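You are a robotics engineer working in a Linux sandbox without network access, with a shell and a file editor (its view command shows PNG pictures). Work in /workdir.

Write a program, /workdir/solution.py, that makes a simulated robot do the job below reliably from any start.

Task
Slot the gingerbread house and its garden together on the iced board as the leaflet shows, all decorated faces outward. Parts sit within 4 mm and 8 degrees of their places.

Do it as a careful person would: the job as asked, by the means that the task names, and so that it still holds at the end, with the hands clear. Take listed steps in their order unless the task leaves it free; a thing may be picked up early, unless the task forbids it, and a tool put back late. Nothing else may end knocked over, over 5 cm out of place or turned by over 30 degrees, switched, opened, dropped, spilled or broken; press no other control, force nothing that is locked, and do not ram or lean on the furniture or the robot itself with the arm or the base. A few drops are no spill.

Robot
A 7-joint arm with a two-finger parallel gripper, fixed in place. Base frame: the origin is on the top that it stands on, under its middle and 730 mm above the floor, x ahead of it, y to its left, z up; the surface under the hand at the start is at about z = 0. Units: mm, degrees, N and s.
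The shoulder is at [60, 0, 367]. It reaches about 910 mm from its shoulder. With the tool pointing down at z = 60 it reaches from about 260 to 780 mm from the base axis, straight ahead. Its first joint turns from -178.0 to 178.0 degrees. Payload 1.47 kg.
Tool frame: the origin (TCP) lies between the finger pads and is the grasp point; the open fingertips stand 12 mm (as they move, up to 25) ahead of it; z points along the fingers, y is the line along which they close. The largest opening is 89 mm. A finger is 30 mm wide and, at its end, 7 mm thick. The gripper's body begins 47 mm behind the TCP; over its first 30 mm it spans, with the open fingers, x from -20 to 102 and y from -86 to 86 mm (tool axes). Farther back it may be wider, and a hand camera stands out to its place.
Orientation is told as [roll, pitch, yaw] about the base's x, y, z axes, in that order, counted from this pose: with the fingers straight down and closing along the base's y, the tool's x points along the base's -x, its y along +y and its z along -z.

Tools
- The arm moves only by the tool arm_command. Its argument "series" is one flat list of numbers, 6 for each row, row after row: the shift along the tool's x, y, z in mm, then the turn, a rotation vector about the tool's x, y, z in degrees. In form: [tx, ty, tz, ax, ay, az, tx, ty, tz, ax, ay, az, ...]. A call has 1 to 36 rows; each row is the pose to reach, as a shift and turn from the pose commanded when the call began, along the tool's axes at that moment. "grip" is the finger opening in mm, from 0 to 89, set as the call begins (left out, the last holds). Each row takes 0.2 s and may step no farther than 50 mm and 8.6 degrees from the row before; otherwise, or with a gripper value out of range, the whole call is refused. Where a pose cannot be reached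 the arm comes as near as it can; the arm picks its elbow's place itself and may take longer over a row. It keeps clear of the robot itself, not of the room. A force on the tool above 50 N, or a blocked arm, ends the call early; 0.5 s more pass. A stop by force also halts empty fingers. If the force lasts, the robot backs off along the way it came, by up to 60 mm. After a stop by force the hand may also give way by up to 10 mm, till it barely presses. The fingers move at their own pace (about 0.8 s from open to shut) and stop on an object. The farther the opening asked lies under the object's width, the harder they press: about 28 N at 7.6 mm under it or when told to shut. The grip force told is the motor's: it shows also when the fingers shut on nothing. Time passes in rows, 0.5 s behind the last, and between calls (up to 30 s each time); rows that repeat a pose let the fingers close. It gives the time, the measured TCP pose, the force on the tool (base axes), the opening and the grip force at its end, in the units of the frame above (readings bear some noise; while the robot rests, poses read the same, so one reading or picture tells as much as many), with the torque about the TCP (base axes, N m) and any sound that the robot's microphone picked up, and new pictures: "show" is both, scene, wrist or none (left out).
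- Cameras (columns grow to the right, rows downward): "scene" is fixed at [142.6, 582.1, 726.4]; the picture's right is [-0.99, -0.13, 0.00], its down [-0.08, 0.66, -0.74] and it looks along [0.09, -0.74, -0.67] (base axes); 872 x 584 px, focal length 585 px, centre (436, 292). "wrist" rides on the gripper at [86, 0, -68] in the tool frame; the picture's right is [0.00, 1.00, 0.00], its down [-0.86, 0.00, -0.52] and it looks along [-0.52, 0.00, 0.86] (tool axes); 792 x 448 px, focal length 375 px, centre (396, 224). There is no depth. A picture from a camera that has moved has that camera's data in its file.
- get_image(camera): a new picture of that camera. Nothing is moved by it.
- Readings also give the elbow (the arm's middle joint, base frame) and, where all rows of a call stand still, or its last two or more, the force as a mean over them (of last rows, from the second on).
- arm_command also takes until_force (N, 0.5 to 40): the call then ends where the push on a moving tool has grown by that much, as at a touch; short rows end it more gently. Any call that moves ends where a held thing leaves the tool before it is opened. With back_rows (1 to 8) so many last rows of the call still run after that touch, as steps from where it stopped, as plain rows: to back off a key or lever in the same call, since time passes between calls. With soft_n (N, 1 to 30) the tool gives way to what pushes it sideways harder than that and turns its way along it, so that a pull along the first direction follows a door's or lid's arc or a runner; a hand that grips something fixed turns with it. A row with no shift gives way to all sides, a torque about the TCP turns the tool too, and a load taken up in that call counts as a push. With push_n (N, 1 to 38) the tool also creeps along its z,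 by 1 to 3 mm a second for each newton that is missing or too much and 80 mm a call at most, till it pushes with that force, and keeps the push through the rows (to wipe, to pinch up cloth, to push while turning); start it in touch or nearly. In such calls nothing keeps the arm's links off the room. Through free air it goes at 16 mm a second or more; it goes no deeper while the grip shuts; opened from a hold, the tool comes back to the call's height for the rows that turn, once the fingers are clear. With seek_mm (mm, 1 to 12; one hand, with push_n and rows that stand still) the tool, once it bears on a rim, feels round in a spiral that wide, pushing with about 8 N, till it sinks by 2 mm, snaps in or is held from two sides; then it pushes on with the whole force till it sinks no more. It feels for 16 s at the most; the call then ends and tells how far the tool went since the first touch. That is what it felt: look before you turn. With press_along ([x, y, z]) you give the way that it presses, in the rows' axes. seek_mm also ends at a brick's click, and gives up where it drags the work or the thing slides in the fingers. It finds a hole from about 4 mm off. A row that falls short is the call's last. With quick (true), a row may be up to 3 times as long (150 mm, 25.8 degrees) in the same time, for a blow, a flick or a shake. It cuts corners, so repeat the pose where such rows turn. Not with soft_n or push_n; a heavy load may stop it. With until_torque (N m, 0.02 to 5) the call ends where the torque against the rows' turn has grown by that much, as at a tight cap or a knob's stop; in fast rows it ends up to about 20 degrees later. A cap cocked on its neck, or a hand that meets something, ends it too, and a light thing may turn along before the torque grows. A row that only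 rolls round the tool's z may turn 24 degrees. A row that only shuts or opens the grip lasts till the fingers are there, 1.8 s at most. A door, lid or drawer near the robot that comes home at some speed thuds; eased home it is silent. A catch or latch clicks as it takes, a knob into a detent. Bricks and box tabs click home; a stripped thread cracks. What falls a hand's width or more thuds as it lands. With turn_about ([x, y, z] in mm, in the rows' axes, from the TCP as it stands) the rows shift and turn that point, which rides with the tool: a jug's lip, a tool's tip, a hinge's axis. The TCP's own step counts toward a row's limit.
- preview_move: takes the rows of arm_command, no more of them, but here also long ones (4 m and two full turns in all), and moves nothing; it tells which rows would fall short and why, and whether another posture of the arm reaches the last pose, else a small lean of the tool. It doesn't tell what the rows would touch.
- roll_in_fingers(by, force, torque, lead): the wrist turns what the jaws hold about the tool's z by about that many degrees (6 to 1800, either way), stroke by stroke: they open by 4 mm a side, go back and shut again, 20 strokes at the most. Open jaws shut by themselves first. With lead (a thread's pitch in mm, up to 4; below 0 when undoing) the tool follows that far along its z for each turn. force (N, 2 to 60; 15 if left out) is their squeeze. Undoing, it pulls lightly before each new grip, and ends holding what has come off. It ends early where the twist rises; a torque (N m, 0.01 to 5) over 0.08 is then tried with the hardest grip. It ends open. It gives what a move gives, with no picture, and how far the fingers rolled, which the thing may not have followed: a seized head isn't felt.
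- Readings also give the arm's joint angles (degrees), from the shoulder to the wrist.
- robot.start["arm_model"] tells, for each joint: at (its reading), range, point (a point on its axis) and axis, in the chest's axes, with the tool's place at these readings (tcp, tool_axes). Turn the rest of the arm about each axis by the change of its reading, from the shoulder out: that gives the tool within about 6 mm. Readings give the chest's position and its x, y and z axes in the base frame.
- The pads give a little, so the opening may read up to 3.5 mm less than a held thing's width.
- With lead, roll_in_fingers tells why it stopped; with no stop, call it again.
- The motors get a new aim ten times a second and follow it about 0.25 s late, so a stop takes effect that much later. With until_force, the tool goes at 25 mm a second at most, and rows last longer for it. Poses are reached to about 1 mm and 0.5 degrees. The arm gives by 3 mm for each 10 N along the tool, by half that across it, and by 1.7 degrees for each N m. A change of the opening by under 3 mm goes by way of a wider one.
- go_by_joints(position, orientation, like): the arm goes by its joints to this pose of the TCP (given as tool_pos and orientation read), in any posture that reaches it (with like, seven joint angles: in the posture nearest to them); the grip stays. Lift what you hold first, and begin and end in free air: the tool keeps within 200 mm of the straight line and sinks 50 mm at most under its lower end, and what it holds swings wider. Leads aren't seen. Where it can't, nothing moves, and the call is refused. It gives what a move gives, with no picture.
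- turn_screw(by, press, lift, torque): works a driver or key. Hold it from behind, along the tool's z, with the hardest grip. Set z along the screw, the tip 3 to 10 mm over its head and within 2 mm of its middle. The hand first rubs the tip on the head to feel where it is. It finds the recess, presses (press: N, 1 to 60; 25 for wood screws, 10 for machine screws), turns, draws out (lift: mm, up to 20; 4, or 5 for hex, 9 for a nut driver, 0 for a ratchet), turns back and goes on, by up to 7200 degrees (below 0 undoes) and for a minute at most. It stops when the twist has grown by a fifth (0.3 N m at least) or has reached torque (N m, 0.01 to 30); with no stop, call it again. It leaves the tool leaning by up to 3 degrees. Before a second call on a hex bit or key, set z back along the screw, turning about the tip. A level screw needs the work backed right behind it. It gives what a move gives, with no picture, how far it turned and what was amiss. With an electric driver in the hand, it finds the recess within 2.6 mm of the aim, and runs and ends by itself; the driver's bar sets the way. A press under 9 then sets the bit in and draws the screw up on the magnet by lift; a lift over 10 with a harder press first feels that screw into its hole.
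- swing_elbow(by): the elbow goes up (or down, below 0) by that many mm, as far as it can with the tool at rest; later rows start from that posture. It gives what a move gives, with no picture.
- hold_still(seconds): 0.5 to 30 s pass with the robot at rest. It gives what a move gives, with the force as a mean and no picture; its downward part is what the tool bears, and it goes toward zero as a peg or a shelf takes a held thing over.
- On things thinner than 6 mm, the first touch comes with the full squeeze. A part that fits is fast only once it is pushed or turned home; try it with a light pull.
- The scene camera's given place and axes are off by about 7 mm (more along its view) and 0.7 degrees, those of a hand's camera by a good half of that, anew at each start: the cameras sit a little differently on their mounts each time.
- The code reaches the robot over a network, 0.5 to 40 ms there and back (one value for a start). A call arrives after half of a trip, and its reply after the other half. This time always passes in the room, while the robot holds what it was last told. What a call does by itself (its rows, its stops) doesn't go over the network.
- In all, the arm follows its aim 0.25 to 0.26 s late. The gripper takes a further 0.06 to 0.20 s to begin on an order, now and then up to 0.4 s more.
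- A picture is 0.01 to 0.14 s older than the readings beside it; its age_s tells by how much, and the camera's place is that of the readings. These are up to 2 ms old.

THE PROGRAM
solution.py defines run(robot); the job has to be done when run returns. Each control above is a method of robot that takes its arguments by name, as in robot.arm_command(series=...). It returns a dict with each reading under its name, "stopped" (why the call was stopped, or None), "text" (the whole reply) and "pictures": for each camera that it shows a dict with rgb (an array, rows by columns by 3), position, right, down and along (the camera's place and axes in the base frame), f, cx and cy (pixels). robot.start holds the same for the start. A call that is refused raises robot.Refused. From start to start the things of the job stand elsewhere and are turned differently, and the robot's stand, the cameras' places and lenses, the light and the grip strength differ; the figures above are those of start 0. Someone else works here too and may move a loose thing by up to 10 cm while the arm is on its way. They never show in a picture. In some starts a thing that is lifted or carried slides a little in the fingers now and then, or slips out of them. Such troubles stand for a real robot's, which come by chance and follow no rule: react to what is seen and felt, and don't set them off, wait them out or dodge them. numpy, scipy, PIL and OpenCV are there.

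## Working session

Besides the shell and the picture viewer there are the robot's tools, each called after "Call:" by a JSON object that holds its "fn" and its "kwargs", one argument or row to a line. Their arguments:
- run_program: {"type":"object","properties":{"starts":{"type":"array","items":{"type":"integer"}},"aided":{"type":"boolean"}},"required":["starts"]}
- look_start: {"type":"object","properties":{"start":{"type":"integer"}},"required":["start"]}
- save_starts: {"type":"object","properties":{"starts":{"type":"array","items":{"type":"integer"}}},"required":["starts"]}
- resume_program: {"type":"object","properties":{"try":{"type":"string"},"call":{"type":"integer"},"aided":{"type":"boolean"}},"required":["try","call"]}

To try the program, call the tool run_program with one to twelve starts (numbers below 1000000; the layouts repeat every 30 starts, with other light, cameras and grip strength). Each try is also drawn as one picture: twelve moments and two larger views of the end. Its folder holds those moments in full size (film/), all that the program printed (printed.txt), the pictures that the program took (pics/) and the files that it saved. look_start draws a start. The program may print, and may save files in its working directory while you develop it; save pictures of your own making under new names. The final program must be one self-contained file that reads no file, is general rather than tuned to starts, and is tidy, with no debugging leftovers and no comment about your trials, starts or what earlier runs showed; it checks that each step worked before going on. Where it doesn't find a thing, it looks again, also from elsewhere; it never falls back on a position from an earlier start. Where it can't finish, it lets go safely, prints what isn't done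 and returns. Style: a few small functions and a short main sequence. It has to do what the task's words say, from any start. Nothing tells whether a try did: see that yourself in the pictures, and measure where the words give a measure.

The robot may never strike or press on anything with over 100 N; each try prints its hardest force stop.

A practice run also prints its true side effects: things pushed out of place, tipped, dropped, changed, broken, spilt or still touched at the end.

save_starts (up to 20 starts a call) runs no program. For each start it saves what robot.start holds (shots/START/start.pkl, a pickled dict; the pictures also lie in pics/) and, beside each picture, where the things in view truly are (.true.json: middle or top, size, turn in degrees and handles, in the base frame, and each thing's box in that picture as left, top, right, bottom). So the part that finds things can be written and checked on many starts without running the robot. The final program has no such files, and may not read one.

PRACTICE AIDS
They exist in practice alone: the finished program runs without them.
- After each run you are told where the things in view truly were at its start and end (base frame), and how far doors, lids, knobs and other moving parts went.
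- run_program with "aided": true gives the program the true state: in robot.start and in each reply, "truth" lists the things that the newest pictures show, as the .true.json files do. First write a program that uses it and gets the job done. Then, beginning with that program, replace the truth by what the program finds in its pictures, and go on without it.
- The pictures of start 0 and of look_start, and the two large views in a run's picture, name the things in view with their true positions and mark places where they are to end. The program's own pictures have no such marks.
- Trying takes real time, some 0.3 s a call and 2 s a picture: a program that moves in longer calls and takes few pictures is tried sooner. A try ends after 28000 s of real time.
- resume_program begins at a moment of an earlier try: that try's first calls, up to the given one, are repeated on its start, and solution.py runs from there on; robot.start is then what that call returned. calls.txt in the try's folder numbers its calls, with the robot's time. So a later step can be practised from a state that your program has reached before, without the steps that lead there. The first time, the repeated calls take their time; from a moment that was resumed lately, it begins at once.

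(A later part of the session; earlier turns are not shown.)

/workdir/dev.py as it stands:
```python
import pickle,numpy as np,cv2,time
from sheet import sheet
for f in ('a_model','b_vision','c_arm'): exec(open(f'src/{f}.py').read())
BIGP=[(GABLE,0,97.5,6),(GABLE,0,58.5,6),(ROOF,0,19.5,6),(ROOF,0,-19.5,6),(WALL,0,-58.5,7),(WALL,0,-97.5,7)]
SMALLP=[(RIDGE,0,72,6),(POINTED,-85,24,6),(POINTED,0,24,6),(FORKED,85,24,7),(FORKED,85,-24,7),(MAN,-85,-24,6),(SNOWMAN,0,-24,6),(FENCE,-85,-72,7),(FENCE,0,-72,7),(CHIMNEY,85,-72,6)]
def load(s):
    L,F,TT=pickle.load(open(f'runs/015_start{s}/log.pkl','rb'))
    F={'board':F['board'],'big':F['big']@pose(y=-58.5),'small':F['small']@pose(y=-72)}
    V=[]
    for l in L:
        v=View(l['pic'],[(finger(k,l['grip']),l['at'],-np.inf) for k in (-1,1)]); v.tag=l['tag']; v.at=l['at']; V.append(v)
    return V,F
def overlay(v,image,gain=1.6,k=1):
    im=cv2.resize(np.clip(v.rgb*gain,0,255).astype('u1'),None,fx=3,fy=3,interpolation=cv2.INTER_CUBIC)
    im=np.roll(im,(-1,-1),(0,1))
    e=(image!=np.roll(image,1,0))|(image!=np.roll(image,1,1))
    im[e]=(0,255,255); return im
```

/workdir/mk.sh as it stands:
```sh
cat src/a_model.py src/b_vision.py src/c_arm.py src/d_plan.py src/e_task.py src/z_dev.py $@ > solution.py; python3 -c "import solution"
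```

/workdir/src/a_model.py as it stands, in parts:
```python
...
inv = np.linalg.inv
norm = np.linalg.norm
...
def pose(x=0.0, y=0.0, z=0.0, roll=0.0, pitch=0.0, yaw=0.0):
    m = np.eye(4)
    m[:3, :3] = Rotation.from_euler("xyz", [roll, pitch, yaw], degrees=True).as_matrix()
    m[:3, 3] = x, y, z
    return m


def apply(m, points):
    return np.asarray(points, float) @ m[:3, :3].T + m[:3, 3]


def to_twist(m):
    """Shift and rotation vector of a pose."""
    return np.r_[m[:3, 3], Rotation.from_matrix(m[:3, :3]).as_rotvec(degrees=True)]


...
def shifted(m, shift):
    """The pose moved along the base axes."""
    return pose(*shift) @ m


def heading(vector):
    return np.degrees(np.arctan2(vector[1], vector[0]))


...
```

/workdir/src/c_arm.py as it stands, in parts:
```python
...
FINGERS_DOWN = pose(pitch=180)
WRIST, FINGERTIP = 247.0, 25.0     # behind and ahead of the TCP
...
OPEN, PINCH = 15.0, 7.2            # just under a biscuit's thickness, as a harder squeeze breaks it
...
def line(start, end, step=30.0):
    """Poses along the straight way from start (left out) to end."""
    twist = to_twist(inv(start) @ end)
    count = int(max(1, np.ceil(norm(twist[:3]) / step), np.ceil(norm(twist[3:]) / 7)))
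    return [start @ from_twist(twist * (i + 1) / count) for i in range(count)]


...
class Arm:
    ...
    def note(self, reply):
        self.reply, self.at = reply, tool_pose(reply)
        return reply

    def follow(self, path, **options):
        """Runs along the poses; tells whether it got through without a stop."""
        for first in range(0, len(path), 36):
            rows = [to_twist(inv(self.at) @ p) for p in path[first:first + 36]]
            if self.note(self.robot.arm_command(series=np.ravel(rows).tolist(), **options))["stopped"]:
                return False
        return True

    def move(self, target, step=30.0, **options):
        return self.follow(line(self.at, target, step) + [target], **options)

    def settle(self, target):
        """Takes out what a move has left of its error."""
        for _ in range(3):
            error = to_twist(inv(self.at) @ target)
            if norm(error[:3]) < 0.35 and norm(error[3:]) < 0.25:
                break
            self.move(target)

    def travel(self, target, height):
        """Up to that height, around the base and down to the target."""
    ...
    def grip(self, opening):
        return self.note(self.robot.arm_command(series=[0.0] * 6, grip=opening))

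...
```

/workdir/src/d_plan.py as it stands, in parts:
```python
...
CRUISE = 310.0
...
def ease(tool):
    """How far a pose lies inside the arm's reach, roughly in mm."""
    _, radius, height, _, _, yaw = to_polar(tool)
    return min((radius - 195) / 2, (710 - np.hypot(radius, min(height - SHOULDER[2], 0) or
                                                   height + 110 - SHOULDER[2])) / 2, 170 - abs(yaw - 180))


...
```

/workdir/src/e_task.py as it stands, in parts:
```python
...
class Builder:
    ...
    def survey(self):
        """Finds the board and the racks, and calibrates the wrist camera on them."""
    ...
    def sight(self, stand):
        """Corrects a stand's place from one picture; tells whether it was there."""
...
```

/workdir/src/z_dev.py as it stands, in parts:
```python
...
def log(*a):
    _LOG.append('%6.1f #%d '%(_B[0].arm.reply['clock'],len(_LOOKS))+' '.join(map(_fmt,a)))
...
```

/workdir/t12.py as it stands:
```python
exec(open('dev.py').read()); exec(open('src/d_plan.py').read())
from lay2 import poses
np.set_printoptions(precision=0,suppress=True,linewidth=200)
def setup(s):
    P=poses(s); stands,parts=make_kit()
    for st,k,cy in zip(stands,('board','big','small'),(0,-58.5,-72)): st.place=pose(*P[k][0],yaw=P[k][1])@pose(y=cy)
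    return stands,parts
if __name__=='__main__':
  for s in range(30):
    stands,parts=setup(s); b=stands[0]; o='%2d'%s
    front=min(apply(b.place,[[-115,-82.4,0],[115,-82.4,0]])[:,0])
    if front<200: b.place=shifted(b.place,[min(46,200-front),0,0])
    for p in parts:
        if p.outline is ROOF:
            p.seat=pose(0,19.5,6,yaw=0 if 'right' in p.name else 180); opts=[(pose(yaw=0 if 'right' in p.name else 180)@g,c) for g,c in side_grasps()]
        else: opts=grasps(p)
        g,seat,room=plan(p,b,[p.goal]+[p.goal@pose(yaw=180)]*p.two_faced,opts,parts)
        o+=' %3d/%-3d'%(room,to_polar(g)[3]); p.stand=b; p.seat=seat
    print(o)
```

```bash
cd /workdir && cat > src/x_cap.py <<'E'

def _run(robot):
    b=Builder(robot); arm=b.arm; shut=arm.grip(0)['grip_force']; log('shut',shut); arm.grip(89)
    b.survey(); rng=np.random.default_rng(1)
    def state(c):
        r=arm.note(robot.arm_command(series=[0.]*6,show='scene'))
        T=[t for t in r['truth'] if 'roof' in t['name']]
        if not T: return 'unseen'
        t=min(T,key=lambda t:norm(np.array(t['centre'])-c))
        return t
    def pinch(lo,hi=99,ask=7.2):
        for k in range(25):
            f=arm.grip(ask)['grip_force']
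            if lo<=f<=hi: break
            arm.grip(rng.uniform(11,14))
        return f,k
    def weight():
        return arm.note(robot.hold_still(seconds=6))['contact_force'][2]
    part=b.parts[6]; stand=part.stand
    def G(x,z,phi): return pose(x,0,z,pitch=phi)@pose(z=FINGERTIP)@FINGERS_DOWN
    def side(g):
        return max((g,g@pose(yaw=180)),key=lambda g:min(ease(stand.place@part.seat@g),15)+(g[0,0]<0))
    arm.travel(shifted(stand.place@part.seat@side(G(0,80,0)),[0,0,100]),CRUISE); b.sight(stand)
    P=stand.place@part.seat; c=apply(P,[0,0,50])
    levels=[(.11*shut,.16*shut,7.2),(.195*shut,99,7.2)]+[(7,10,4.3),(14,99,5.)]*(shut<16.5)
    for x,z,phi in ((30,80,0),(45,80,0),(60,80,0),(60,70,0),(68,45,27),(64.5,45,27),(62,60,45)):
        g=side(G(x,z,phi)); t=P@g
        arm.move(shifted(t,[0,0,70]),20)
        if not arm.move(t,8,until_force=4): log('blocked',x,z,phi); arm.move(shifted(arm.at,[0,0,70])); continue
        arm.settle(t)
        for lo,hi,ask in levels:
            f,k=pinch(lo,hi,ask)
            arm.move(shifted(t,[0,0,10]),4); a=state(c); robot.hold_still(seconds=4); e=state(c)
            log('cap',x,z,phi,'f',f,'tries',k,'now',arm.reply['grip_force'],[s if s=='unseen' else (s['tilt'],*s['foot_top_z']) for s in (a,e)])
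            arm.move(t,4,until_force=3); arm.grip(OPEN); arm.move(t)
        arm.move(shifted(t,[0,0,70]),20)
    # free air
    g=side(G(64.5,45,27)); t=P@g
    arm.move(shifted(t,[0,0,70]),20); arm.move(t,8,until_force=4); arm.settle(t)
    w0=weight(); f,k=pinch(.195*shut); g=inv(P)@arm.at; log('air',f,k)
    def rel():
        s=state(apply(arm.at@inv(g),[0,0,50]))
        if s=='unseen': return log('  unseen')
        p=apply(g@inv(arm.at),s['centre']); log('  rel',p,'turn',heading([64.5-p[0],55-p[2]])-heading([64.5,5]),'f',arm.reply['grip_force'])
    up=shifted(P,[0,0,125]); tilt=up@pose(z=50,roll=-45)@pose(z=-50)
    arm.follow(line(arm.at,shifted(P,[0,0,15])@g,8)+line(shifted(P,[0,0,15])@g,up@g,35)+line(up@g,tilt@g)); rel()
    for i in range(3): robot.hold_still(seconds=3); rel()
    w1=weight(); rel(); log('weight',w0,w1)
    arm.move(up@g); rel()
    for i in range(2): robot.hold_still(seconds=3); rel()
E
sh mk.sh src/x_cap.py
```

```text
(no output)
```

Call:
{"fn": "run_program", "kwargs": {
  "starts": [14,17,19],
  "aided": true
}}

```text
start 14: the program ran to its end; ended at 674 s after 481 calls; force stops 0; side effects: ginger roof1 is still touched; picture: runs/019_start14/film.png
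truly, at the start (base frame, mm): iced board middle [241.0, 220.0, 10.0], turned -91.0 degrees; ridge biscuit middle [395.0, -92.0, 36.0], turned -90.0 degrees; door gable middle [386.0, 526.0, 63.0], turned -98.0 degrees; window gable middle [425.0, 520.0, 63.0], turned -98.0 degrees; chimney biscuit middle [250.0, -176.0, 36.0], turned -90.0 degrees; gingerbread man middle [299.0, -7.0, 44.0], turned -90.0 degrees; snowman biscuit middle [299.0, -92.0, 45.0], turned -90.0 degrees; wall biscuit middle [232.0, 548.0, 43.0], turned -98.0 degrees; roof biscuit middle [309.0, 537.0, 56.0], turned -98.0 degrees; forked tree biscuit middle [298.0, -177.0, 47.0], turned -90.0 degrees; pointed tree biscuit middle [347.0, -7.0, 51.0], turned -90.0 degrees; fence biscuit middle [251.0, -6.0, 30.0], turned -90.0 degrees; wall biscuit middle [270.0, 542.0, 43.0], turned -98.0 degrees; roof biscuit middle [347.0, 531.0, 56.0], turned -98.0 degrees; forked tree biscuit middle [346.0, -177.0, 47.0], turned -90.0 degrees; pointed tree biscuit middle [347.0, -92.0, 51.0], turned -90.0 degrees
truly, at the end (base frame, mm): iced board middle [241.0, 220.0, 10.0], turned -91.0 degrees; door gable middle [386.0, 525.0, 63.0], turned -98.0 degrees; window gable middle [425.0, 520.0, 63.0], turned -98.0 degrees; chimney biscuit middle [250.0, -176.0, 36.0], turned -90.0 degrees; gingerbread man middle [299.0, -7.0, 44.0], turned -90.0 degrees; snowman biscuit middle [299.0, -92.0, 45.0], turned -90.0 degrees; wall biscuit middle [232.0, 547.0, 43.0], turned -98.0 degrees; roof biscuit middle [298.0, 460.0, 97.0], turned 80.0 degrees; forked tree biscuit middle [298.0, -177.0, 47.0], turned -90.0 degrees; fence biscuit middle [251.0, -6.0, 30.0], turned -90.0 degrees; wall biscuit middle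 [265.0, 542.0, 43.0], turned -98.0 degrees; roof biscuit middle [348.0, 531.0, 56.0], turned -98.0 degrees; fence biscuit middle [251.0, -91.0, 30.0], turned -90.0 degrees; large biscuit holder middle [328.0, 533.0, 9.0], turned -98.0 degrees; white pillar middle [228.0, 707.0, 60.0], turned -90.0 degrees; white pillar middle [172.0, 707.0, 60.0], turned -90.0 degrees
clock 673.8 last:  673.8 #10   rel [76.85 0.83 -33.20] turn 93.54 f 3.30

start 17: the program ran to its end; ended at 617 s after 481 calls; force stops 0; side effects: ginger roof1 is still touched; ginger roof1 does not stay where it was left; picture: runs/019_start17/film.png
truly, at the start (base frame, mm): iced board middle [405.0, 73.0, 10.0], turned -139.0 degrees; ridge biscuit middle [287.0, -291.0, 36.0], turned -119.0 degrees; door gable middle [689.0, 231.0, 63.0], turned -135.0 degrees; window gable middle [717.0, 203.0, 63.0], turned -135.0 degrees; chimney biscuit middle [120.0, -295.0, 36.0], turned -119.0 degrees; gingerbread man middle [245.0, -170.0, 44.0], turned -119.0 degrees; snowman biscuit middle [203.0, -244.0, 45.0], turned -119.0 degrees; wall biscuit middle [579.0, 342.0, 43.0], turned -135.0 degrees; roof biscuit middle [634.0, 286.0, 56.0], turned -135.0 degrees; forked tree biscuit middle [162.0, -318.0, 47.0], turned -119.0 degrees; pointed tree biscuit middle [287.0, -194.0, 51.0], turned -119.0 degrees; fence biscuit middle [203.0, -146.0, 30.0], turned -119.0 degrees; wall biscuit middle [607.0, 314.0, 43.0], turned -135.0 degrees; roof biscuit middle [662.0, 259.0, 56.0], turned -135.0 degrees; forked tree biscuit middle [203.0, -342.0, 47.0], turned -119.0 degrees; pointed tree biscuit middle [245.0, -268.0, 51.0], turned -119.0 degrees
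truly, at the end (base frame, mm): iced board middle [405.0, 73.0, 10.0], turned -139.0 degrees; door gable middle [689.0, 231.0, 63.0], turned -135.0 degrees; window gable middle [717.0, 203.0, 63.0], turned -135.0 degrees; chimney biscuit middle [120.0, -295.0, 36.0], turned -119.0 degrees; wall biscuit middle [579.0, 342.0, 43.0], turned -135.0 degrees; roof biscuit middle [626.0, 279.0, 135.0], turned -135.0 degrees; fence biscuit middle [203.0, -146.0, 30.0], turned -119.0 degrees; wall biscuit middle [600.0, 321.0, 45.0], turned -135.0 degrees; roof biscuit middle [662.0, 259.0, 56.0], turned -135.0 degrees; fence biscuit middle [161.0, -221.0, 30.0], turned -119.0 degrees; large biscuit holder middle [648.0, 273.0, 9.0], turned -135.0 degrees; white pillar middle [732.0, 409.0, 60.0], turned -135.0 degrees; white pillar middle [692.0, 449.0, 60.0], turned -135.0 degrees; gingerbread house leaflet middle [705.0, -99.0, 133.0], turned -137.0 degrees
clock 616.5 last:  616.5 #10   rel [10.92 0.77 4.34] turn 38.96 f 3.50

start 19: the program ran to its end; ended at 627 s after 476 calls; force stops 0; side effects: ginger roof1 is still touched; ginger roof1 does not stay where it was left; picture: runs/019_start19/film.png
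truly, at the start (base frame, mm): iced board middle [312.0, 243.0, 10.0], turned -87.0 degrees; ridge biscuit middle [342.0, -93.0, 36.0], turned -94.0 degrees; door gable middle [289.0, 549.0, 63.0], turned -90.0 degrees; window gable middle [328.0, 549.0, 63.0], turned -90.0 degrees; chimney biscuit middle [192.0, -167.0, 36.0], turned -94.0 degrees; gingerbread man middle [252.0, -1.0, 44.0], turned -94.0 degrees; snowman biscuit middle [246.0, -86.0, 45.0], turned -94.0 degrees; wall biscuit middle [133.0, 548.0, 43.0], turned -90.0 degrees; roof biscuit middle [211.0, 549.0, 56.0], turned -90.0 degrees; forked tree biscuit middle [240.0, -171.0, 47.0], turned -94.0 degrees; pointed tree biscuit middle [300.0, -5.0, 51.0], turned -94.0 degrees; fence biscuit middle [204.0, 2.0, 30.0], turned -94.0 degrees; wall biscuit middle [172.0, 549.0, 43.0], turned -90.0 degrees; roof biscuit middle [250.0, 549.0, 56.0], turned -90.0 degrees; forked tree biscuit middle [288.0, -174.0, 47.0], turned -94.0 degrees; pointed tree biscuit middle [294.0, -89.0, 51.0], turned -94.0 degrees
truly, at the end (base frame, mm): iced board middle [312.0, 243.0, 10.0], turned -87.0 degrees; ridge biscuit middle [342.0, -93.0, 36.0], turned -94.0 degrees; door gable middle [289.0, 549.0, 63.0], turned -90.0 degrees; window gable middle [328.0, 549.0, 63.0], turned -90.0 degrees; chimney biscuit middle [192.0, -167.0, 36.0], turned -94.0 degrees; gingerbread man middle [252.0, -1.0, 44.0], turned -94.0 degrees; snowman biscuit middle [246.0, -86.0, 45.0], turned -94.0 degrees; wall biscuit middle [133.0, 548.0, 43.0], turned -90.0 degrees; roof biscuit middle [210.0, 543.0, 156.0], turned -89.0 degrees; forked tree biscuit middle [240.0, -171.0, 47.0], turned -94.0 degrees; pointed tree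 biscuit middle [300.0, -5.0, 51.0], turned -94.0 degrees; fence biscuit middle [204.0, 2.0, 30.0], turned -94.0 degrees; wall biscuit middle [172.0, 549.0, 43.0], turned -90.0 degrees; roof biscuit middle [250.0, 549.0, 56.0], turned -90.0 degrees; forked tree biscuit middle [288.0, -174.0, 47.0], turned -94.0 degrees; pointed tree biscuit middle [294.0, -89.0, 51.0], turned -94.0 degrees
clock 627.1 last:  627.1 #10   rel [5.43 -0.52 24.20] turn 23.11 f 4.10
```

```bash
cd /workdir && for s in 14 17 19; do cut -c1-120 runs/019_start$s/log.txt | grep -v SHORT| sed 's/#10//; s/\.00//g'; done
```

```text
   1.6 #0 shut 15.90
  61.8 #9 survey [1.93 -1.32 4.42 0.13 -0.14 0.25] [0.90 0.90 0.91]
  67.0    sight large rack 0.88 [0.65 0.16 -0.01]
 110.7  cap 30 80 0 f 1.80 tries 13 now 2.30 [[0 14 115] [0 14 115]]
 122.6  cap 30 80 0 f 15.50 tries 0 now 15.60 [[0 16 117] [0 16 117]]
 134.0  cap 30 80 0 f 8.70 tries 0 now 9.30 [[0 16 117] [0 16 117]]
 148.2  cap 30 80 0 f 16.70 tries 1 now 16.70 [[0 16 117] [0 16 117]]
 170.5  cap 45 80 0 f 2 tries 1 now 2.20 [[1 16 118] [1 16 118]]
 183.7  cap 45 80 0 f 4.10 tries 1 now 3.90 [[3 11 118] [2 11 118]]
 195.1  cap 45 80 0 f 8.10 tries 0 now 8 [[1 14 115] [1 14 115]]
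 209.5  cap 45 80 0 f 16.50 tries 1 now 16.50 [[1 16 117] [1 16 117]]
 231.5  cap 60 80 0 f 2.20 tries 1 now 2 [[2 10 114] [2 10 114]]
 260.2  cap 60 80 0 f 3.60 tries 8 now 3.40 [[1 13 116] [1 13 116]]
 271.9  cap 60 80 0 f 8.30 tries 0 now 7.70 [[0 16 116] [0 16 116]]
 286.4  cap 60 80 0 f 16.80 tries 1 now 16.40 [[0 16 116] [0 16 116]]
 308.9  cap 60 70 0 f 2.10 tries 1 now 2 [[1 13 114] [1 13 114]]
 347.0  cap 60 70 0 f 3.30 tries 13 now 3.70 [[1 15 117] [1 15 117]]
 358.6  cap 60 70 0 f 7.30 tries 0 now 8.30 [[0 14 115] [0 14 115]]
 373.2  cap 60 70 0 f 16.40 tries 1 now 17 [[0 15 116] [0 15 116]]
 422.7  cap 68 45 27 f 2.30 tries 14 now 2.10 [[1 11 115] [1 11 115]]
 434.3  cap 68 45 27 f 14.80 tries 0 now 15.30 [[0 15 116] [0 15 116]]
 448.3  cap 68 45 27 f 7.80 tries 1 now 7.80 [[1 15 115] [1 15 115]]
 460.3  cap 68 45 27 f 16.10 tries 0 now 15.80 [[0 15 116] [0 15 116]]
 480.8  cap 64.50 45 27 f 1.80 tries 0 now 2.30 [[3 6 115] [3 6 115]]
 494.5  cap 64.50 45 27 f 3.40 tries 1 now 3.20 [[2 10 115] [2 10 115]]
 506.1  cap 64.50 45 27 f 8.10 tries 0 now 7.70 [[0 16 117] [0 16 117]]
 518.0  cap 64.50 45 27 f 16.30 tries 0 now 16.20 [[0 15 116] [0 15 116]]
 538.7  cap 62 60 45 f 2.20 tries 0 now 2 [[3 7 115] [3 7 115]]
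 572.1  cap 62 60 45 f 3.20 tries 10 now 3.50 [[3 8 116] [3 8 116]]
 583.5  cap 62 60 45 f 7.80 tries 0 now 7.90 [[1 14 115] [1 14 115]]
 602.8  cap 62 60 45 f 16.50 tries 3 now 16.40 [[0 16 117] [0 16 117]]
 638.1  air 4 8
 642.0    rel [25.83 36.23 -1.88] turn 51.36 f 7.70
 646.2    rel [25.82 36.30 -1.81] turn 51.32 f 8.60
 650.5    rel [25.82 36.30 -1.81] turn 51.32 f 8.30
 654.8    rel [25.82 36.30 -1.81] turn 51.32 f 8.10
 662.0    rel [26.81 36.40 -1.71] turn 51.96 f 7.90
 662.0  weight -0.60 -0.60
 664.5    STOP stopped in row 8: the held thing left the tool; the commanded pose is now the measured one
 665.2    rel [77.03 0.83 -33.20] turn 93.65 f 3.20
 669.5    rel [76.85 0.83 -33.20] turn 93.54 f 4.40
 673.8    rel [76.85 0.83 -33.20] turn 93.54 f 3.30
   1.7 #0 shut 18.50
  58.9 #9 survey [3.29 2.15 4.59 0.03 0.29 0.19] [0.89 0.87 0.94]
  64.3    sight large rack 0.91 [0.32 0.42 0.03]
  80.4  cap 30 80 0 f 2.10 tries 0 now 2.20 [[1 13 117] [1 13 117]]
 125.9  cap 30 80 0 f 4.10 tries 16 now 4.10 [[0 16 116] [0 16 116]]
 160.2  cap 45 80 0 f 2.20 tries 7 now 2.70 [[1 13 116] [1 13 116]]
 174.1  cap 45 80 0 f 4 tries 1 now 3.80 [[3 12 118] [5 6 119]]
 219.6  cap 60 80 0 f 2.40 tries 13 now 2.10 [[9 6 128] [9 6 128]]
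 259.5  cap 60 80 0 f 3.80 tries 14 now 3.80 [[6 12 128] [9 6 129]]
 285.5  cap 60 70 0 f 2.10 tries 3 now 2.80 [[8 6 126] [8 6 126]]
 311.0  cap 60 70 0 f 3.80 tries 7 now 3.20 [[9 6 129] [9 6 129]]
 362.3  cap 68 45 27 f 2.10 tries 15 now 1.90 [[8 6 127] [8 6 127]]
 395.8  cap 68 45 27 f 3.90 tries 11 now 4.50 [[8 6 127] [8 6 127]]
 423.6  cap 64.50 45 27 f 2.70 tries 4 now 2.50 [[9 6 128] [9 6 128]]
 465.8  cap 64.50 45 27 f 3.80 tries 15 now 3.60 [[9 6 128] [9 6 128]]
 509.3  cap 62 60 45 f 2.50 tries 11 now 2.30 [[8 6 127] [8 6 127]]
 521.4  cap 62 60 45 f 16.20 tries 0 now 16.20 [[5 17 128] [5 17 128]]
 579.9  air 4 19
 584.4    rel [7.44 20.57 19.21] turn 27.67 f 11.70
 588.7    rel [6.81 20.14 18.93] turn 27.58 f 11.60
 593.7    rel [6.62 19.77 19.41] turn 27.16 f 11.70
 597.9    rel [7.32 19.25 18.88] turn 27.85 f 11.10
 605.2    rel [5.93 17.66 18.62] turn 27.41 f 10
 605.2  weight 0 0.80
 608.0    rel [7.34 0.01 11.31] turn 32.96 f 3.90
 612.3    rel [9.49 0.75 7.33] turn 36.48 f 3.30
 616.5    rel [10.92 0.77 4.34] turn 38.96 f 3.50
   1.8 #0 shut 22.70
  65.6 #9 survey [-0.36 -1.74 -2.23 0.26 0.13 0.11] [0.94 0.86 0.91]
  77.0    sight large rack 0.88 [0.26 0.12 -0.03]
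  93.2  cap 30 80 0 f 3.10 tries 0 now 2.50 [[1 15 117] [1 15 117]]
 108.3  cap 30 80 0 f 4.50 tries 2 now 4.40 [[5 15 127] [5 14 128]]
 149.1  cap 45 80 0 f 2.80 tries 10 now 2.50 [[10 6 129] [9 6 129]]
 182.9  cap 45 80 0 f 4.70 tries 10 now 4.20 [[7 11 129] [10 6 130]]
 242.8  cap 60 80 0 f 2.60 tries 19 now 3.20 [[9 6 128] [9 6 128]]
 295.1  cap 60 80 0 f 4.90 tries 20 now 4.30 [[8 8 128] [9 6 128]]
 323.8  cap 60 70 0 f 2.80 tries 4 now 2.80 [[9 6 129] [9 6 129]]
 384.6  cap 60 70 0 f 4.80 tries 23 now 4.10 [[9 6 128] [9 6 128]]
 439.3  cap 68 45 27 f 2.80 tries 16 now 3 [[8 6 126] [8 6 126]]
 462.3  cap 68 45 27 f 4.50 tries 5 now 4.60 [[9 6 129] [9 6 129]]
 489.3  cap 64.50 45 27 f 3.50 tries 3 now 4.40 [[9 6 128] [9 6 128]]
 514.6  cap 64.50 45 27 f 4.50 tries 7 now 4.80 [[9 6 128] [9 6 128]]
 539.5  cap 62 60 45 f 2.90 tries 2 now 2.50 [[8 6 127] [8 6 127]]
 551.2  cap 62 60 45 f 20.10 tries 0 now 19.80 [[0 17 118] [0 17 118]]
 591.8  air 5 10
 595.6    rel [3.12 0.24 31.95] turn 16.15 f 5.20
 599.9    rel [3.12 0.24 31.95] turn 16.15 f 4.50
 604.2    rel [3.12 0.24 31.95] turn 16.15 f 4.80
 608.4    rel [3.12 0.24 31.95] turn 16.15 f 4.80
 615.7    rel [3.12 0.24 31.95] turn 16.15 f 4.70
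 615.7  weight 0.40 -1.70
 618.6    rel [4.43 -0.54 29.20] turn 18.81 f 4.30
 622.8    rel [4.43 -0.52 26.20] turn 21.19 f 4.50
 627.1    rel [5.43 -0.52 24.20] turn 23.11 f 4.10
```

```bash
cd /workdir && cat > g5.py <<'E'
import pickle, numpy as np, cv2
D=pickle.load(open('runs/018_start17/grip.pkl','rb'))
D=[d for d in D if d['f']<.5]
for s in (14,137,107): D+=pickle.load(open(f'runs/018_start{s}/grip.pkl','rb'))[:40]
w0,w,ask,pre=(np.array([d[k] for d in D]) for k in ('w0','w','ask','pre'))
m=w0<14
for name,x in (('w0-w',w0-w),('w',w),('w0',w0)):
    P=np.arange(.4,3,.005); r=[abs(np.exp(2j*np.pi*x[m]/p).mean()) for p in P]
    i=np.argsort(r)[::-1][:3]; print(name,P[i],np.round(np.array(r)[i],2))
im=np.full((700,1500,3),255,np.uint8)
for a,b,c in zip(w0,w,ask):
    cv2.circle(im,(int((a-c-2)*110),int(170-(b-c)*100)),2,(0,0,0),-1)
    cv2.circle(im,(int((a-c-2)*110),int(690-(a-b-2)*35)),2,(200,0,0),-1)
cv2.imwrite('v/g5.png',im)
E
python3 g5.py; grep -h -B1 "pinch" runs/016_*/log.txt | awk '/sight/{f=1;next} /pinch/{ if(f) printf "%s ",$5; f=0}'; echo; grep -h pinch runs/016_*/log.txt | awk '{printf "%s ",$5}'
```

```text
w0-w [0.785 0.78  0.79 ] [0.11 0.11 0.11]
w [2.995 2.99  2.985] [0.15 0.14 0.14]
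w0 [2.995 2.99  2.985] [0.1 0.1 0.1]
4.00 1.30 1.60 0.60 0.30 0.50 3.40 3.10 0.60 1.10 0.30 0.80 0.70 3.50 0.40 3.70 1.10 1.50 0.70 
4.00 1.30 0.10 0.00 4.00 1.60 0.00 2.50 0.20 0.00 2.10 0.10 2.40 0.20 0.00 4.40 0.60 0.00 2.30 0.00 1.20 0.00 4.40 0.30 3.50 0.50 0.10 0.00 4.40 3.40 3.10 0.60 0.60 0.10 3.60 1.10 0.10 0.00 4.50 0.30 2.70 0.00 4.90 0.80 2.20 0.90 0.10 0.00 2.20 0.20 0.00 0.90 0.60 0.10 4.70 0.70 0.10 0.00 2.40 1.50 0.10 0.00 4.50 3.50 0.40 0.00 4.30 3.70 1.10 0.60 0.10 4.10 1.50 0.00 2.20 0.20 0.10 3.00 0.70 2.30 0.00 1.60 1.90 3.40 
```

View /workdir/v/g5.png

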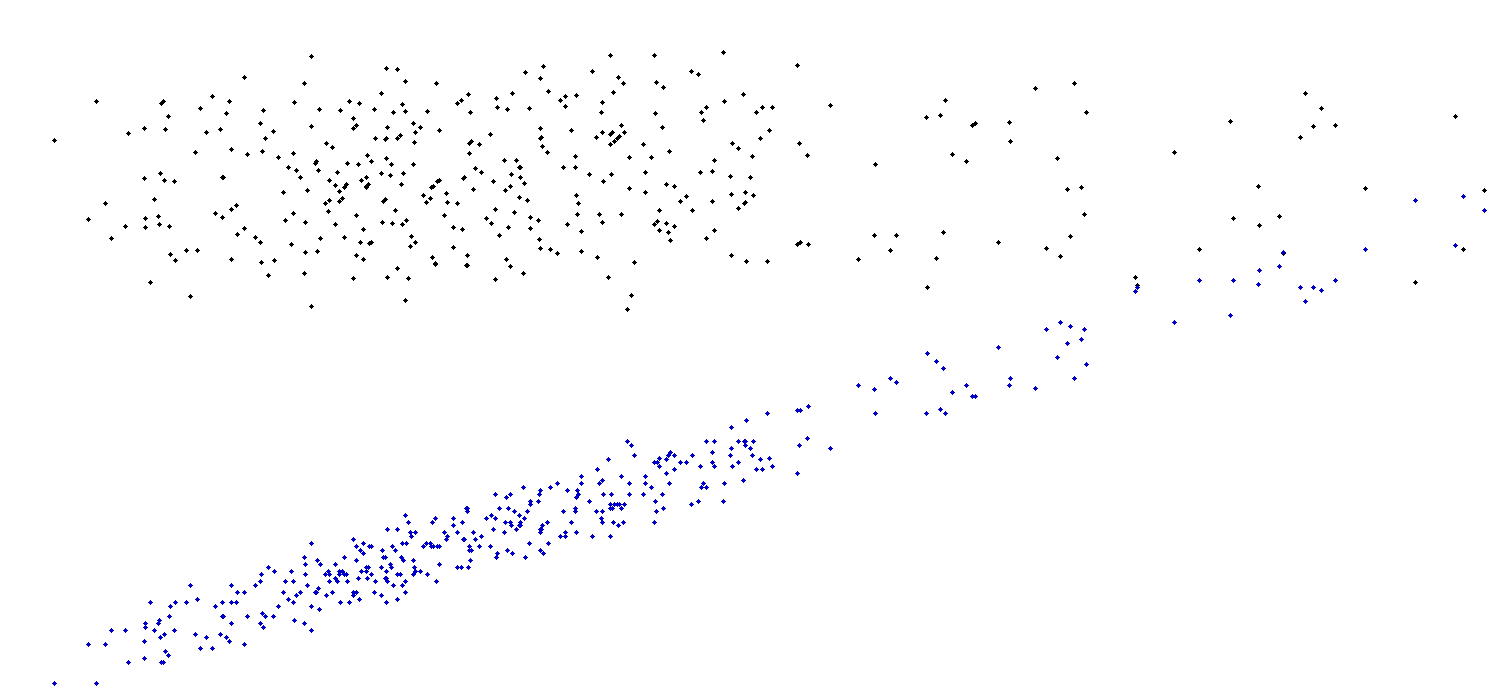

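```bash
cd /workdir && cat lay2.py | head -40; python3 t12.py
```

```text
from lay import *
def poses(s):
    T=truth(s); b=[t for t in T if t['name']=='iced board'][0]; out={'board':(np.array(b['centre'][:2]+[0.]),b['yaw'])}
    for lay,nm in ((BIG,'big'),(SMALL,'small')):
        for ref in lay:
            if len(lay[ref])==1 and any(t['name']==ref for t in T):
                r=[t for t in T if t['name']==ref][0]; out[nm]=((np.array(r['centre'])-Rz(r['yaw'])@np.r_[lay[ref][0],0])*[1,1,0],r['yaw']); break
    return out
def clear(p,yaw,hx=22,hy=58):
    g=np.array([[a,b,0] for a in np.linspace(-hx,hx,5) for b in np.linspace(-hy,hy,9)])@Rz(yaw).T+p
    d=np.maximum(np.array([-142,-100])-g[:,:2],g[:,:2]-np.array([128,237]))
    return np.where((d<0).all(1),d.max(1),np.linalg.norm(np.maximum(d,0),axis=1)).min()
if __name__=='__main__':
  for s in range(30):
    P=poses(s); out='%2d'%s
    for lay,nm in ((BIG,'big'),(SMALL,'small')):
        o,y=P[nm]
        for n,L in lay.items():
            for l in L:
                p=o+Rz(y)@np.r_[l,0]; r=np.hypot(p[0]-60,p[1]); c=clear(p,y)
                if c<15 or r<205: out+=' | %s%s (%d,%d) r%d%s'%(n[:5],l,p[0],p[1],r,' C%d'%c if c<15 else '')
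    print(out)
 0   2/0     9/0    15/0    15/0    13/14   -7/26    4/26   15/0    15/0    15/0     6/0     6/0    15/34   15/0     2/44   15/-10
 1  15/0     9/-5   15/0    15/14   13/-15   4/26    2/26   15/0    15/0    15/0     6/0     6/0     4/-5   12/14   -6/-10  15/-35
 2  15/0     9/0    15/0    14/-5   13/-15   4/26    0/26   15/0    15/0    15/0     6/0     6/0     4/0    14/19   15/-20  10/34 
 3  15/0     9/-5   15/0    15/0    13/-15   4/26   -3/26   15/0    15/0    15/0     6/0     6/0    15/0    -4/14   11/-10  11/-45
 4  15/0     9/0    15/0    15/0    15/19    4/26    3/26   15/0    15/0    15/0     6/0     6/0    15/14   13/19   13/-10   7/4  
 5  15/0     8/0    15/0    15/0    13/-15   4/26   -3/26   15/0    15/0    15/0     6/0     6/0    15/0    -4/14    3/9    11/-45
 6  15/0     8/0    15/0    15/0    15/19    4/26    4/26   15/0    15/0    15/0     6/0     6/0    15/14   13/19   13/-10  10/-10
 7  15/0     8/0    15/0    15/0    15/19    4/26    4/26   15/0    15/0    15/0     4/-10   6/0    -8/44    6/4   -23/0     9/-10
 8  15/0     8/0    15/9    15/9    15/19    4/26    4/26   14/0    15/0    15/0     6/0     6/0     8/34   13/19   14/-15  15/-10
 9  15/24    5/14    8/-10  15/4    15/19    4/26    4/26   15/0    15/0    15/4     6/0     6/0    15/0    15/0    13/-10  15/-10
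10  -4/19    9/0    15/0    15/4    13/-15  -4/26    4/26   15/0    15/0    15/0     6/0     6/0     2/39   14/0     1/39   15/-15
11  15/0     3/-10  15/0    14/0    13/-15   4/26    3/26   15/0    15/0    15/0     6/0     6/0     3/0    13/14   -3/-10  15/-30
12  15/0     9/0    15/0    15/0    15/19    4/26    1/26   15/9    15/0    15/0     6/0     6/0    13/19    1/14   13/-10   7/-5 
13  15/0     8/0    15/24   15/19   15/19    4/26    4/26   15/4    15/0    15/0     6/0     6/0    15/-35   0/29   15/-20  15/-10
14  15/0     8/0    15/0    15/0    15/19    4/26    2/26   15/0    15/0    15/0     6/0     6/0    10/19    6/9    13/-10   7/-5 
15  15/0     8/-5   15/0    15/0    13/14    4/26   -9/26   15/0    15/0    15/0     6/0     6/0    12/34    9/34    2/49    5/49 
16  15/0    -1/-10  15/0    15/-5   13/-15  -1/26   -1/26   15/0    15/0    15/0     6/0     6/0    15/-5   13/-20   1/-10   8/34 
17  15/0     8/0    15/4    15/0    15/19    4/26    4/26   15/0    15/0    15/0     6/0     6/0    15/14   12/4    13/-10  12/-10
18  15/0     9/0    15/0    15/4    13/-15   1/26    4/26   15/0    15/0    15/0     6/0     6/0    15/19   15/19   13/34   15/-20
19  15/0     9/0    15/0    15/0    15/19    4/26    2/26   15/4    15/0    15/0     6/0     6/0     9/34   -2/14   13/34   15/-10
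20  15/0     9/0    15/0    15/0    15/19    4/26    0/26   15/4    15/0    15/0     6/0     6/0    15/-5   13/19   13/-10   7/4  
21  15/0     9/0    15/0    15/0    13/14   -7/26    4/26   15/0    15/0    15/0     6/0     6/0     0/24   15/0   -12/0    15/-10
22  15/0     8/-10  15/0    15/0    13/14    4/26   -8/26   15/0    15/0    15/0     5/0     6/0     5/-10  -1/-30  -5/0    -2/44 
23  15/0     8/0    15/0    15/0    13/-15   0/26    4/26   15/0    15/0    15/0     6/0     6/0    15/19   14/0    15/39   13/-15
24  15/0     8/0    15/4    15/0    15/19    4/26    4/26   15/0    15/0    15/0     6/0     6/0    15/14   13/19   13/-10  15/-10
25  15/0     8/0    15/0    15/9    13/-15   2/26    4/26   15/0    15/0    15/0     6/0     6/0     1/9    15/19  -11/-15  15/-25
26  15/24    9/0    15/0    15/0    15/19    4/26    4/26   15/9    15/9    15/9     6/0     6/0    15/4    14/0     3/9    13/-10
27  15/0     8/-5   15/0    15/14   13/-15   4/26    4/26   15/0    15/0    15/0     6/0     6/0    14/-10  15/19    4/-20  13/-30
28  15/0     5/-10  15/0    15/0    13/-15 -18/26  -18/26   15/0    15/0    15/0     6/0     6/0    15/14   15/19    6/34   15/-20
29  15/0     9/0    15/0    15/0    15/19    4/26    1/26   15/0    15/0    15/0     6/0     6/0     9/14    8/0    -7/0    15/-10
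```

```bash
cd /workdir && cat > t14.py <<'E'
exec(open('t12.py').read().split("if __name__")[0])
import json,glob
for s in range(30):
    stands,parts=setup(s); b=stands[0]; T=[]
    for f in glob.glob(f'shots/{s}/pics/*.true.json'):
        t=json.load(open(f)); T+=t if isinstance(t,list) else t['things']
    L=[t for t in T if 'leaflet' in t['name']]; Pl=[t for t in T if 'pillar' in t['name']]
    rel=lambda m:'(%4.0f %4.0f %3.0f)'%tuple(to_twist(inv(b.place)@m)[[0,1,5]])
    front=apply(b.place,[[-115,-82.4,0],[-42,-82.4,0],[42,-82.4,0],[115,-82.4,0]])
    print('%2d'%s,'board %4.0f %4.0f %4.0f'%(*b.place[:2,3],heading(b.place[:,0])),'front',' '.join('%3.0f,%-4.0f'%tuple(p[:2]) for p in front[[0,3]]),'L',rel(stands[1].place),'S',rel(stands[2].place),'leaf',rel(pose(*L[0]['centre'],yaw=L[0]['yaw']))+str(L[0]['size']) if L and s<2 else rel(pose(*L[0]['centre'],yaw=L[0]['yaw'])) if L else '-')
E
python3 t14.py
```

```text
 0 board  292 -118  -94 front 218,2    202,-227 L (-323  -46   8) S ( 340   21 -16) leaf -
 1 board  278   28  -88 front 192,140  200,-90  L (-287  -35  -4) S ( 315  -85   1) leaf -
 2 board  282   51  -87 front 194,162  206,-68  L (-282  -31   0) S ( 371   45   8) leaf -
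 3 board  279   40  -98 front 213,165  181,-62  L (-299  -94   9) S ( 375   -0  16) leaf -
 4 board  248  240  -88 front 162,352  170,122  L (-319   33  -2) S ( 342   56 -16) leaf -
 5 board  264   34  -99 front 201,160  165,-67  L (-315  -32  20) S ( 361   19  26) leaf -
 6 board  251  251  -88 front 165,363  173,133  L (-283   64  -5) S ( 369   58 -13) leaf -
 7 board  262  235  -98 front 196,360  164,133  L (-304  -80  -5) S ( 342   44  31) leaf -
 8 board  252  331  -83 front 156,435  184,207  L (-332   35 -10) S ( 348    9   7) leaf -
 9 board  445 -168  137 front 585,-186 417,-29  L (-302  -49 -10) S ( 333 -157 -21) leaf -
10 board  260  -67  -87 front 172,44   184,-186 L (-311   11  -2) S ( 353  -53  24) leaf -
11 board  271   43  -83 front 175,147  203,-81  L (-302  -44  -7) S ( 339 -174 -15) leaf -
12 board  267  221  -89 front 183,335  187,105  L (-325  -85   1) S ( 334    2 -21) leaf -
13 board  500   93 -135 front 523,233  360,70   L (-303  -71  19) S ( 342  -19  25) leaf -
14 board  241  220  -91 front 161,336  157,106  L (-315   82  -7) S ( 311   87   1) leaf -
15 board  297  142  -86 front 207,251  223,22   L (-297  -52   0) S ( 349 -114 -16) leaf -
16 board  292   47  -88 front 206,159  214,-71  L (-287  -91  -7) S ( 347 -144 -16) leaf ( 108  264  -1)
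17 board  405   73 -139 front 438,211  264,60   L (-314    9   4) S ( 352  130  20) leaf -
18 board  260  -50  -94 front 186,70   170,-159 L (-295   37   9) S ( 360   53  25) leaf -
19 board  312  243  -87 front 224,354  236,124  L (-310  -65  -3) S ( 328  -59  -7) leaf -
20 board  253  230  -84 front 159,336  183,107  L (-294  -19  -6) S ( 367    5 -36) leaf -
21 board  263 -123  -86 front 173,-14  189,-243 L (-279   96  -8) S ( 358   20  -6) leaf -
22 board  268  123  -88 front 182,235  190,5    L (-311   -4 -17) S ( 346  -65  14) leaf (  76  247   1)
23 board  270  -68  -96 front 200,55   176,-174 L (-308   41  10) S ( 331   -1  -2) leaf -
24 board  266  342  -86 front 176,451  192,222  L (-292  -33   3) S ( 358   41   0) leaf -
25 board  261   -4  -85 front 169,103  189,-126 L (-306   25  -3) S ( 323 -147   6) leaf -
26 board  291 -261  -86 front 201,-152 217,-381 L (-318   59   0) S ( 348 -100  12) leaf -
27 board  280   -9  -94 front 206,111  190,-118 L (-311  -57  -1) S ( 366  -27  17) leaf -
28 board  309  -15  -89 front 225,99   229,-131 L (-310 -115  -9) S ( 358   -5  30) leaf -
29 board  311  239  -87 front 223,350  235,120  L (-302  -91   5) S ( 375  -48  22) leaf -
```

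```bash
cd /workdir && cat > src/x_grip.py <<'E'

def _run(robot):
    b=Builder(robot); arm=b.arm; D=[]; shut=arm.grip(0)['grip_force']; log('shut',shut); arm.grip(89)
    b.survey(); rng=np.random.default_rng(int(abs(robot.start['joint angles'][0])*100))
    def G(x,z,phi): return pose(x,0,z,pitch=phi)@pose(z=FINGERTIP)@FINGERS_DOWN
    try:
      for idx,g in ((5,G(68,45,27)),(6,G(65,50,27))):
        part=b.parts[idx]; stand=part.stand
        arm.grip(OPEN)
        arm.travel(shifted(stand.place@part.seat@g,[0,0,100]),CRUISE); b.sight(stand)
        t=stand.place@part.seat@g; arm.move(shifted(t,[0,0,70]))
        if arm.move(t,8,until_force=4):
            arm.settle(t)
            for k in range(100):
                off=(0,0)
                if k%5==0:
                    off=(rng.uniform(-.7,.7),rng.uniform(-.4,.4)); arm.move(t@pose(y=off[0],yaw=off[1]),grip=15.); r0=arm.reply; pre=15
                else: pre=rng.uniform(11,15); r0=arm.grip(pre)
                ask=rng.uniform(3.6,4.7); r1=arm.grip(ask); crash='crash' in r1['text']
                D.append(dict(name=part.name,k=k,off=off,pre=pre,ask=ask,w0=r0['grip_width'],w=r1['grip_width'],f=r1['grip_force'],crash=crash,shut=shut))
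                if crash: break
        arm.grip(OPEN); arm.move(shifted(arm.at,[0,0,100]),20)
    finally: pickle.dump(D,open('grip.pkl','wb')); log('n',len(D),'shut',shut)
E
sh mk.sh src/x_grip.py
```

```text
(no output)
```

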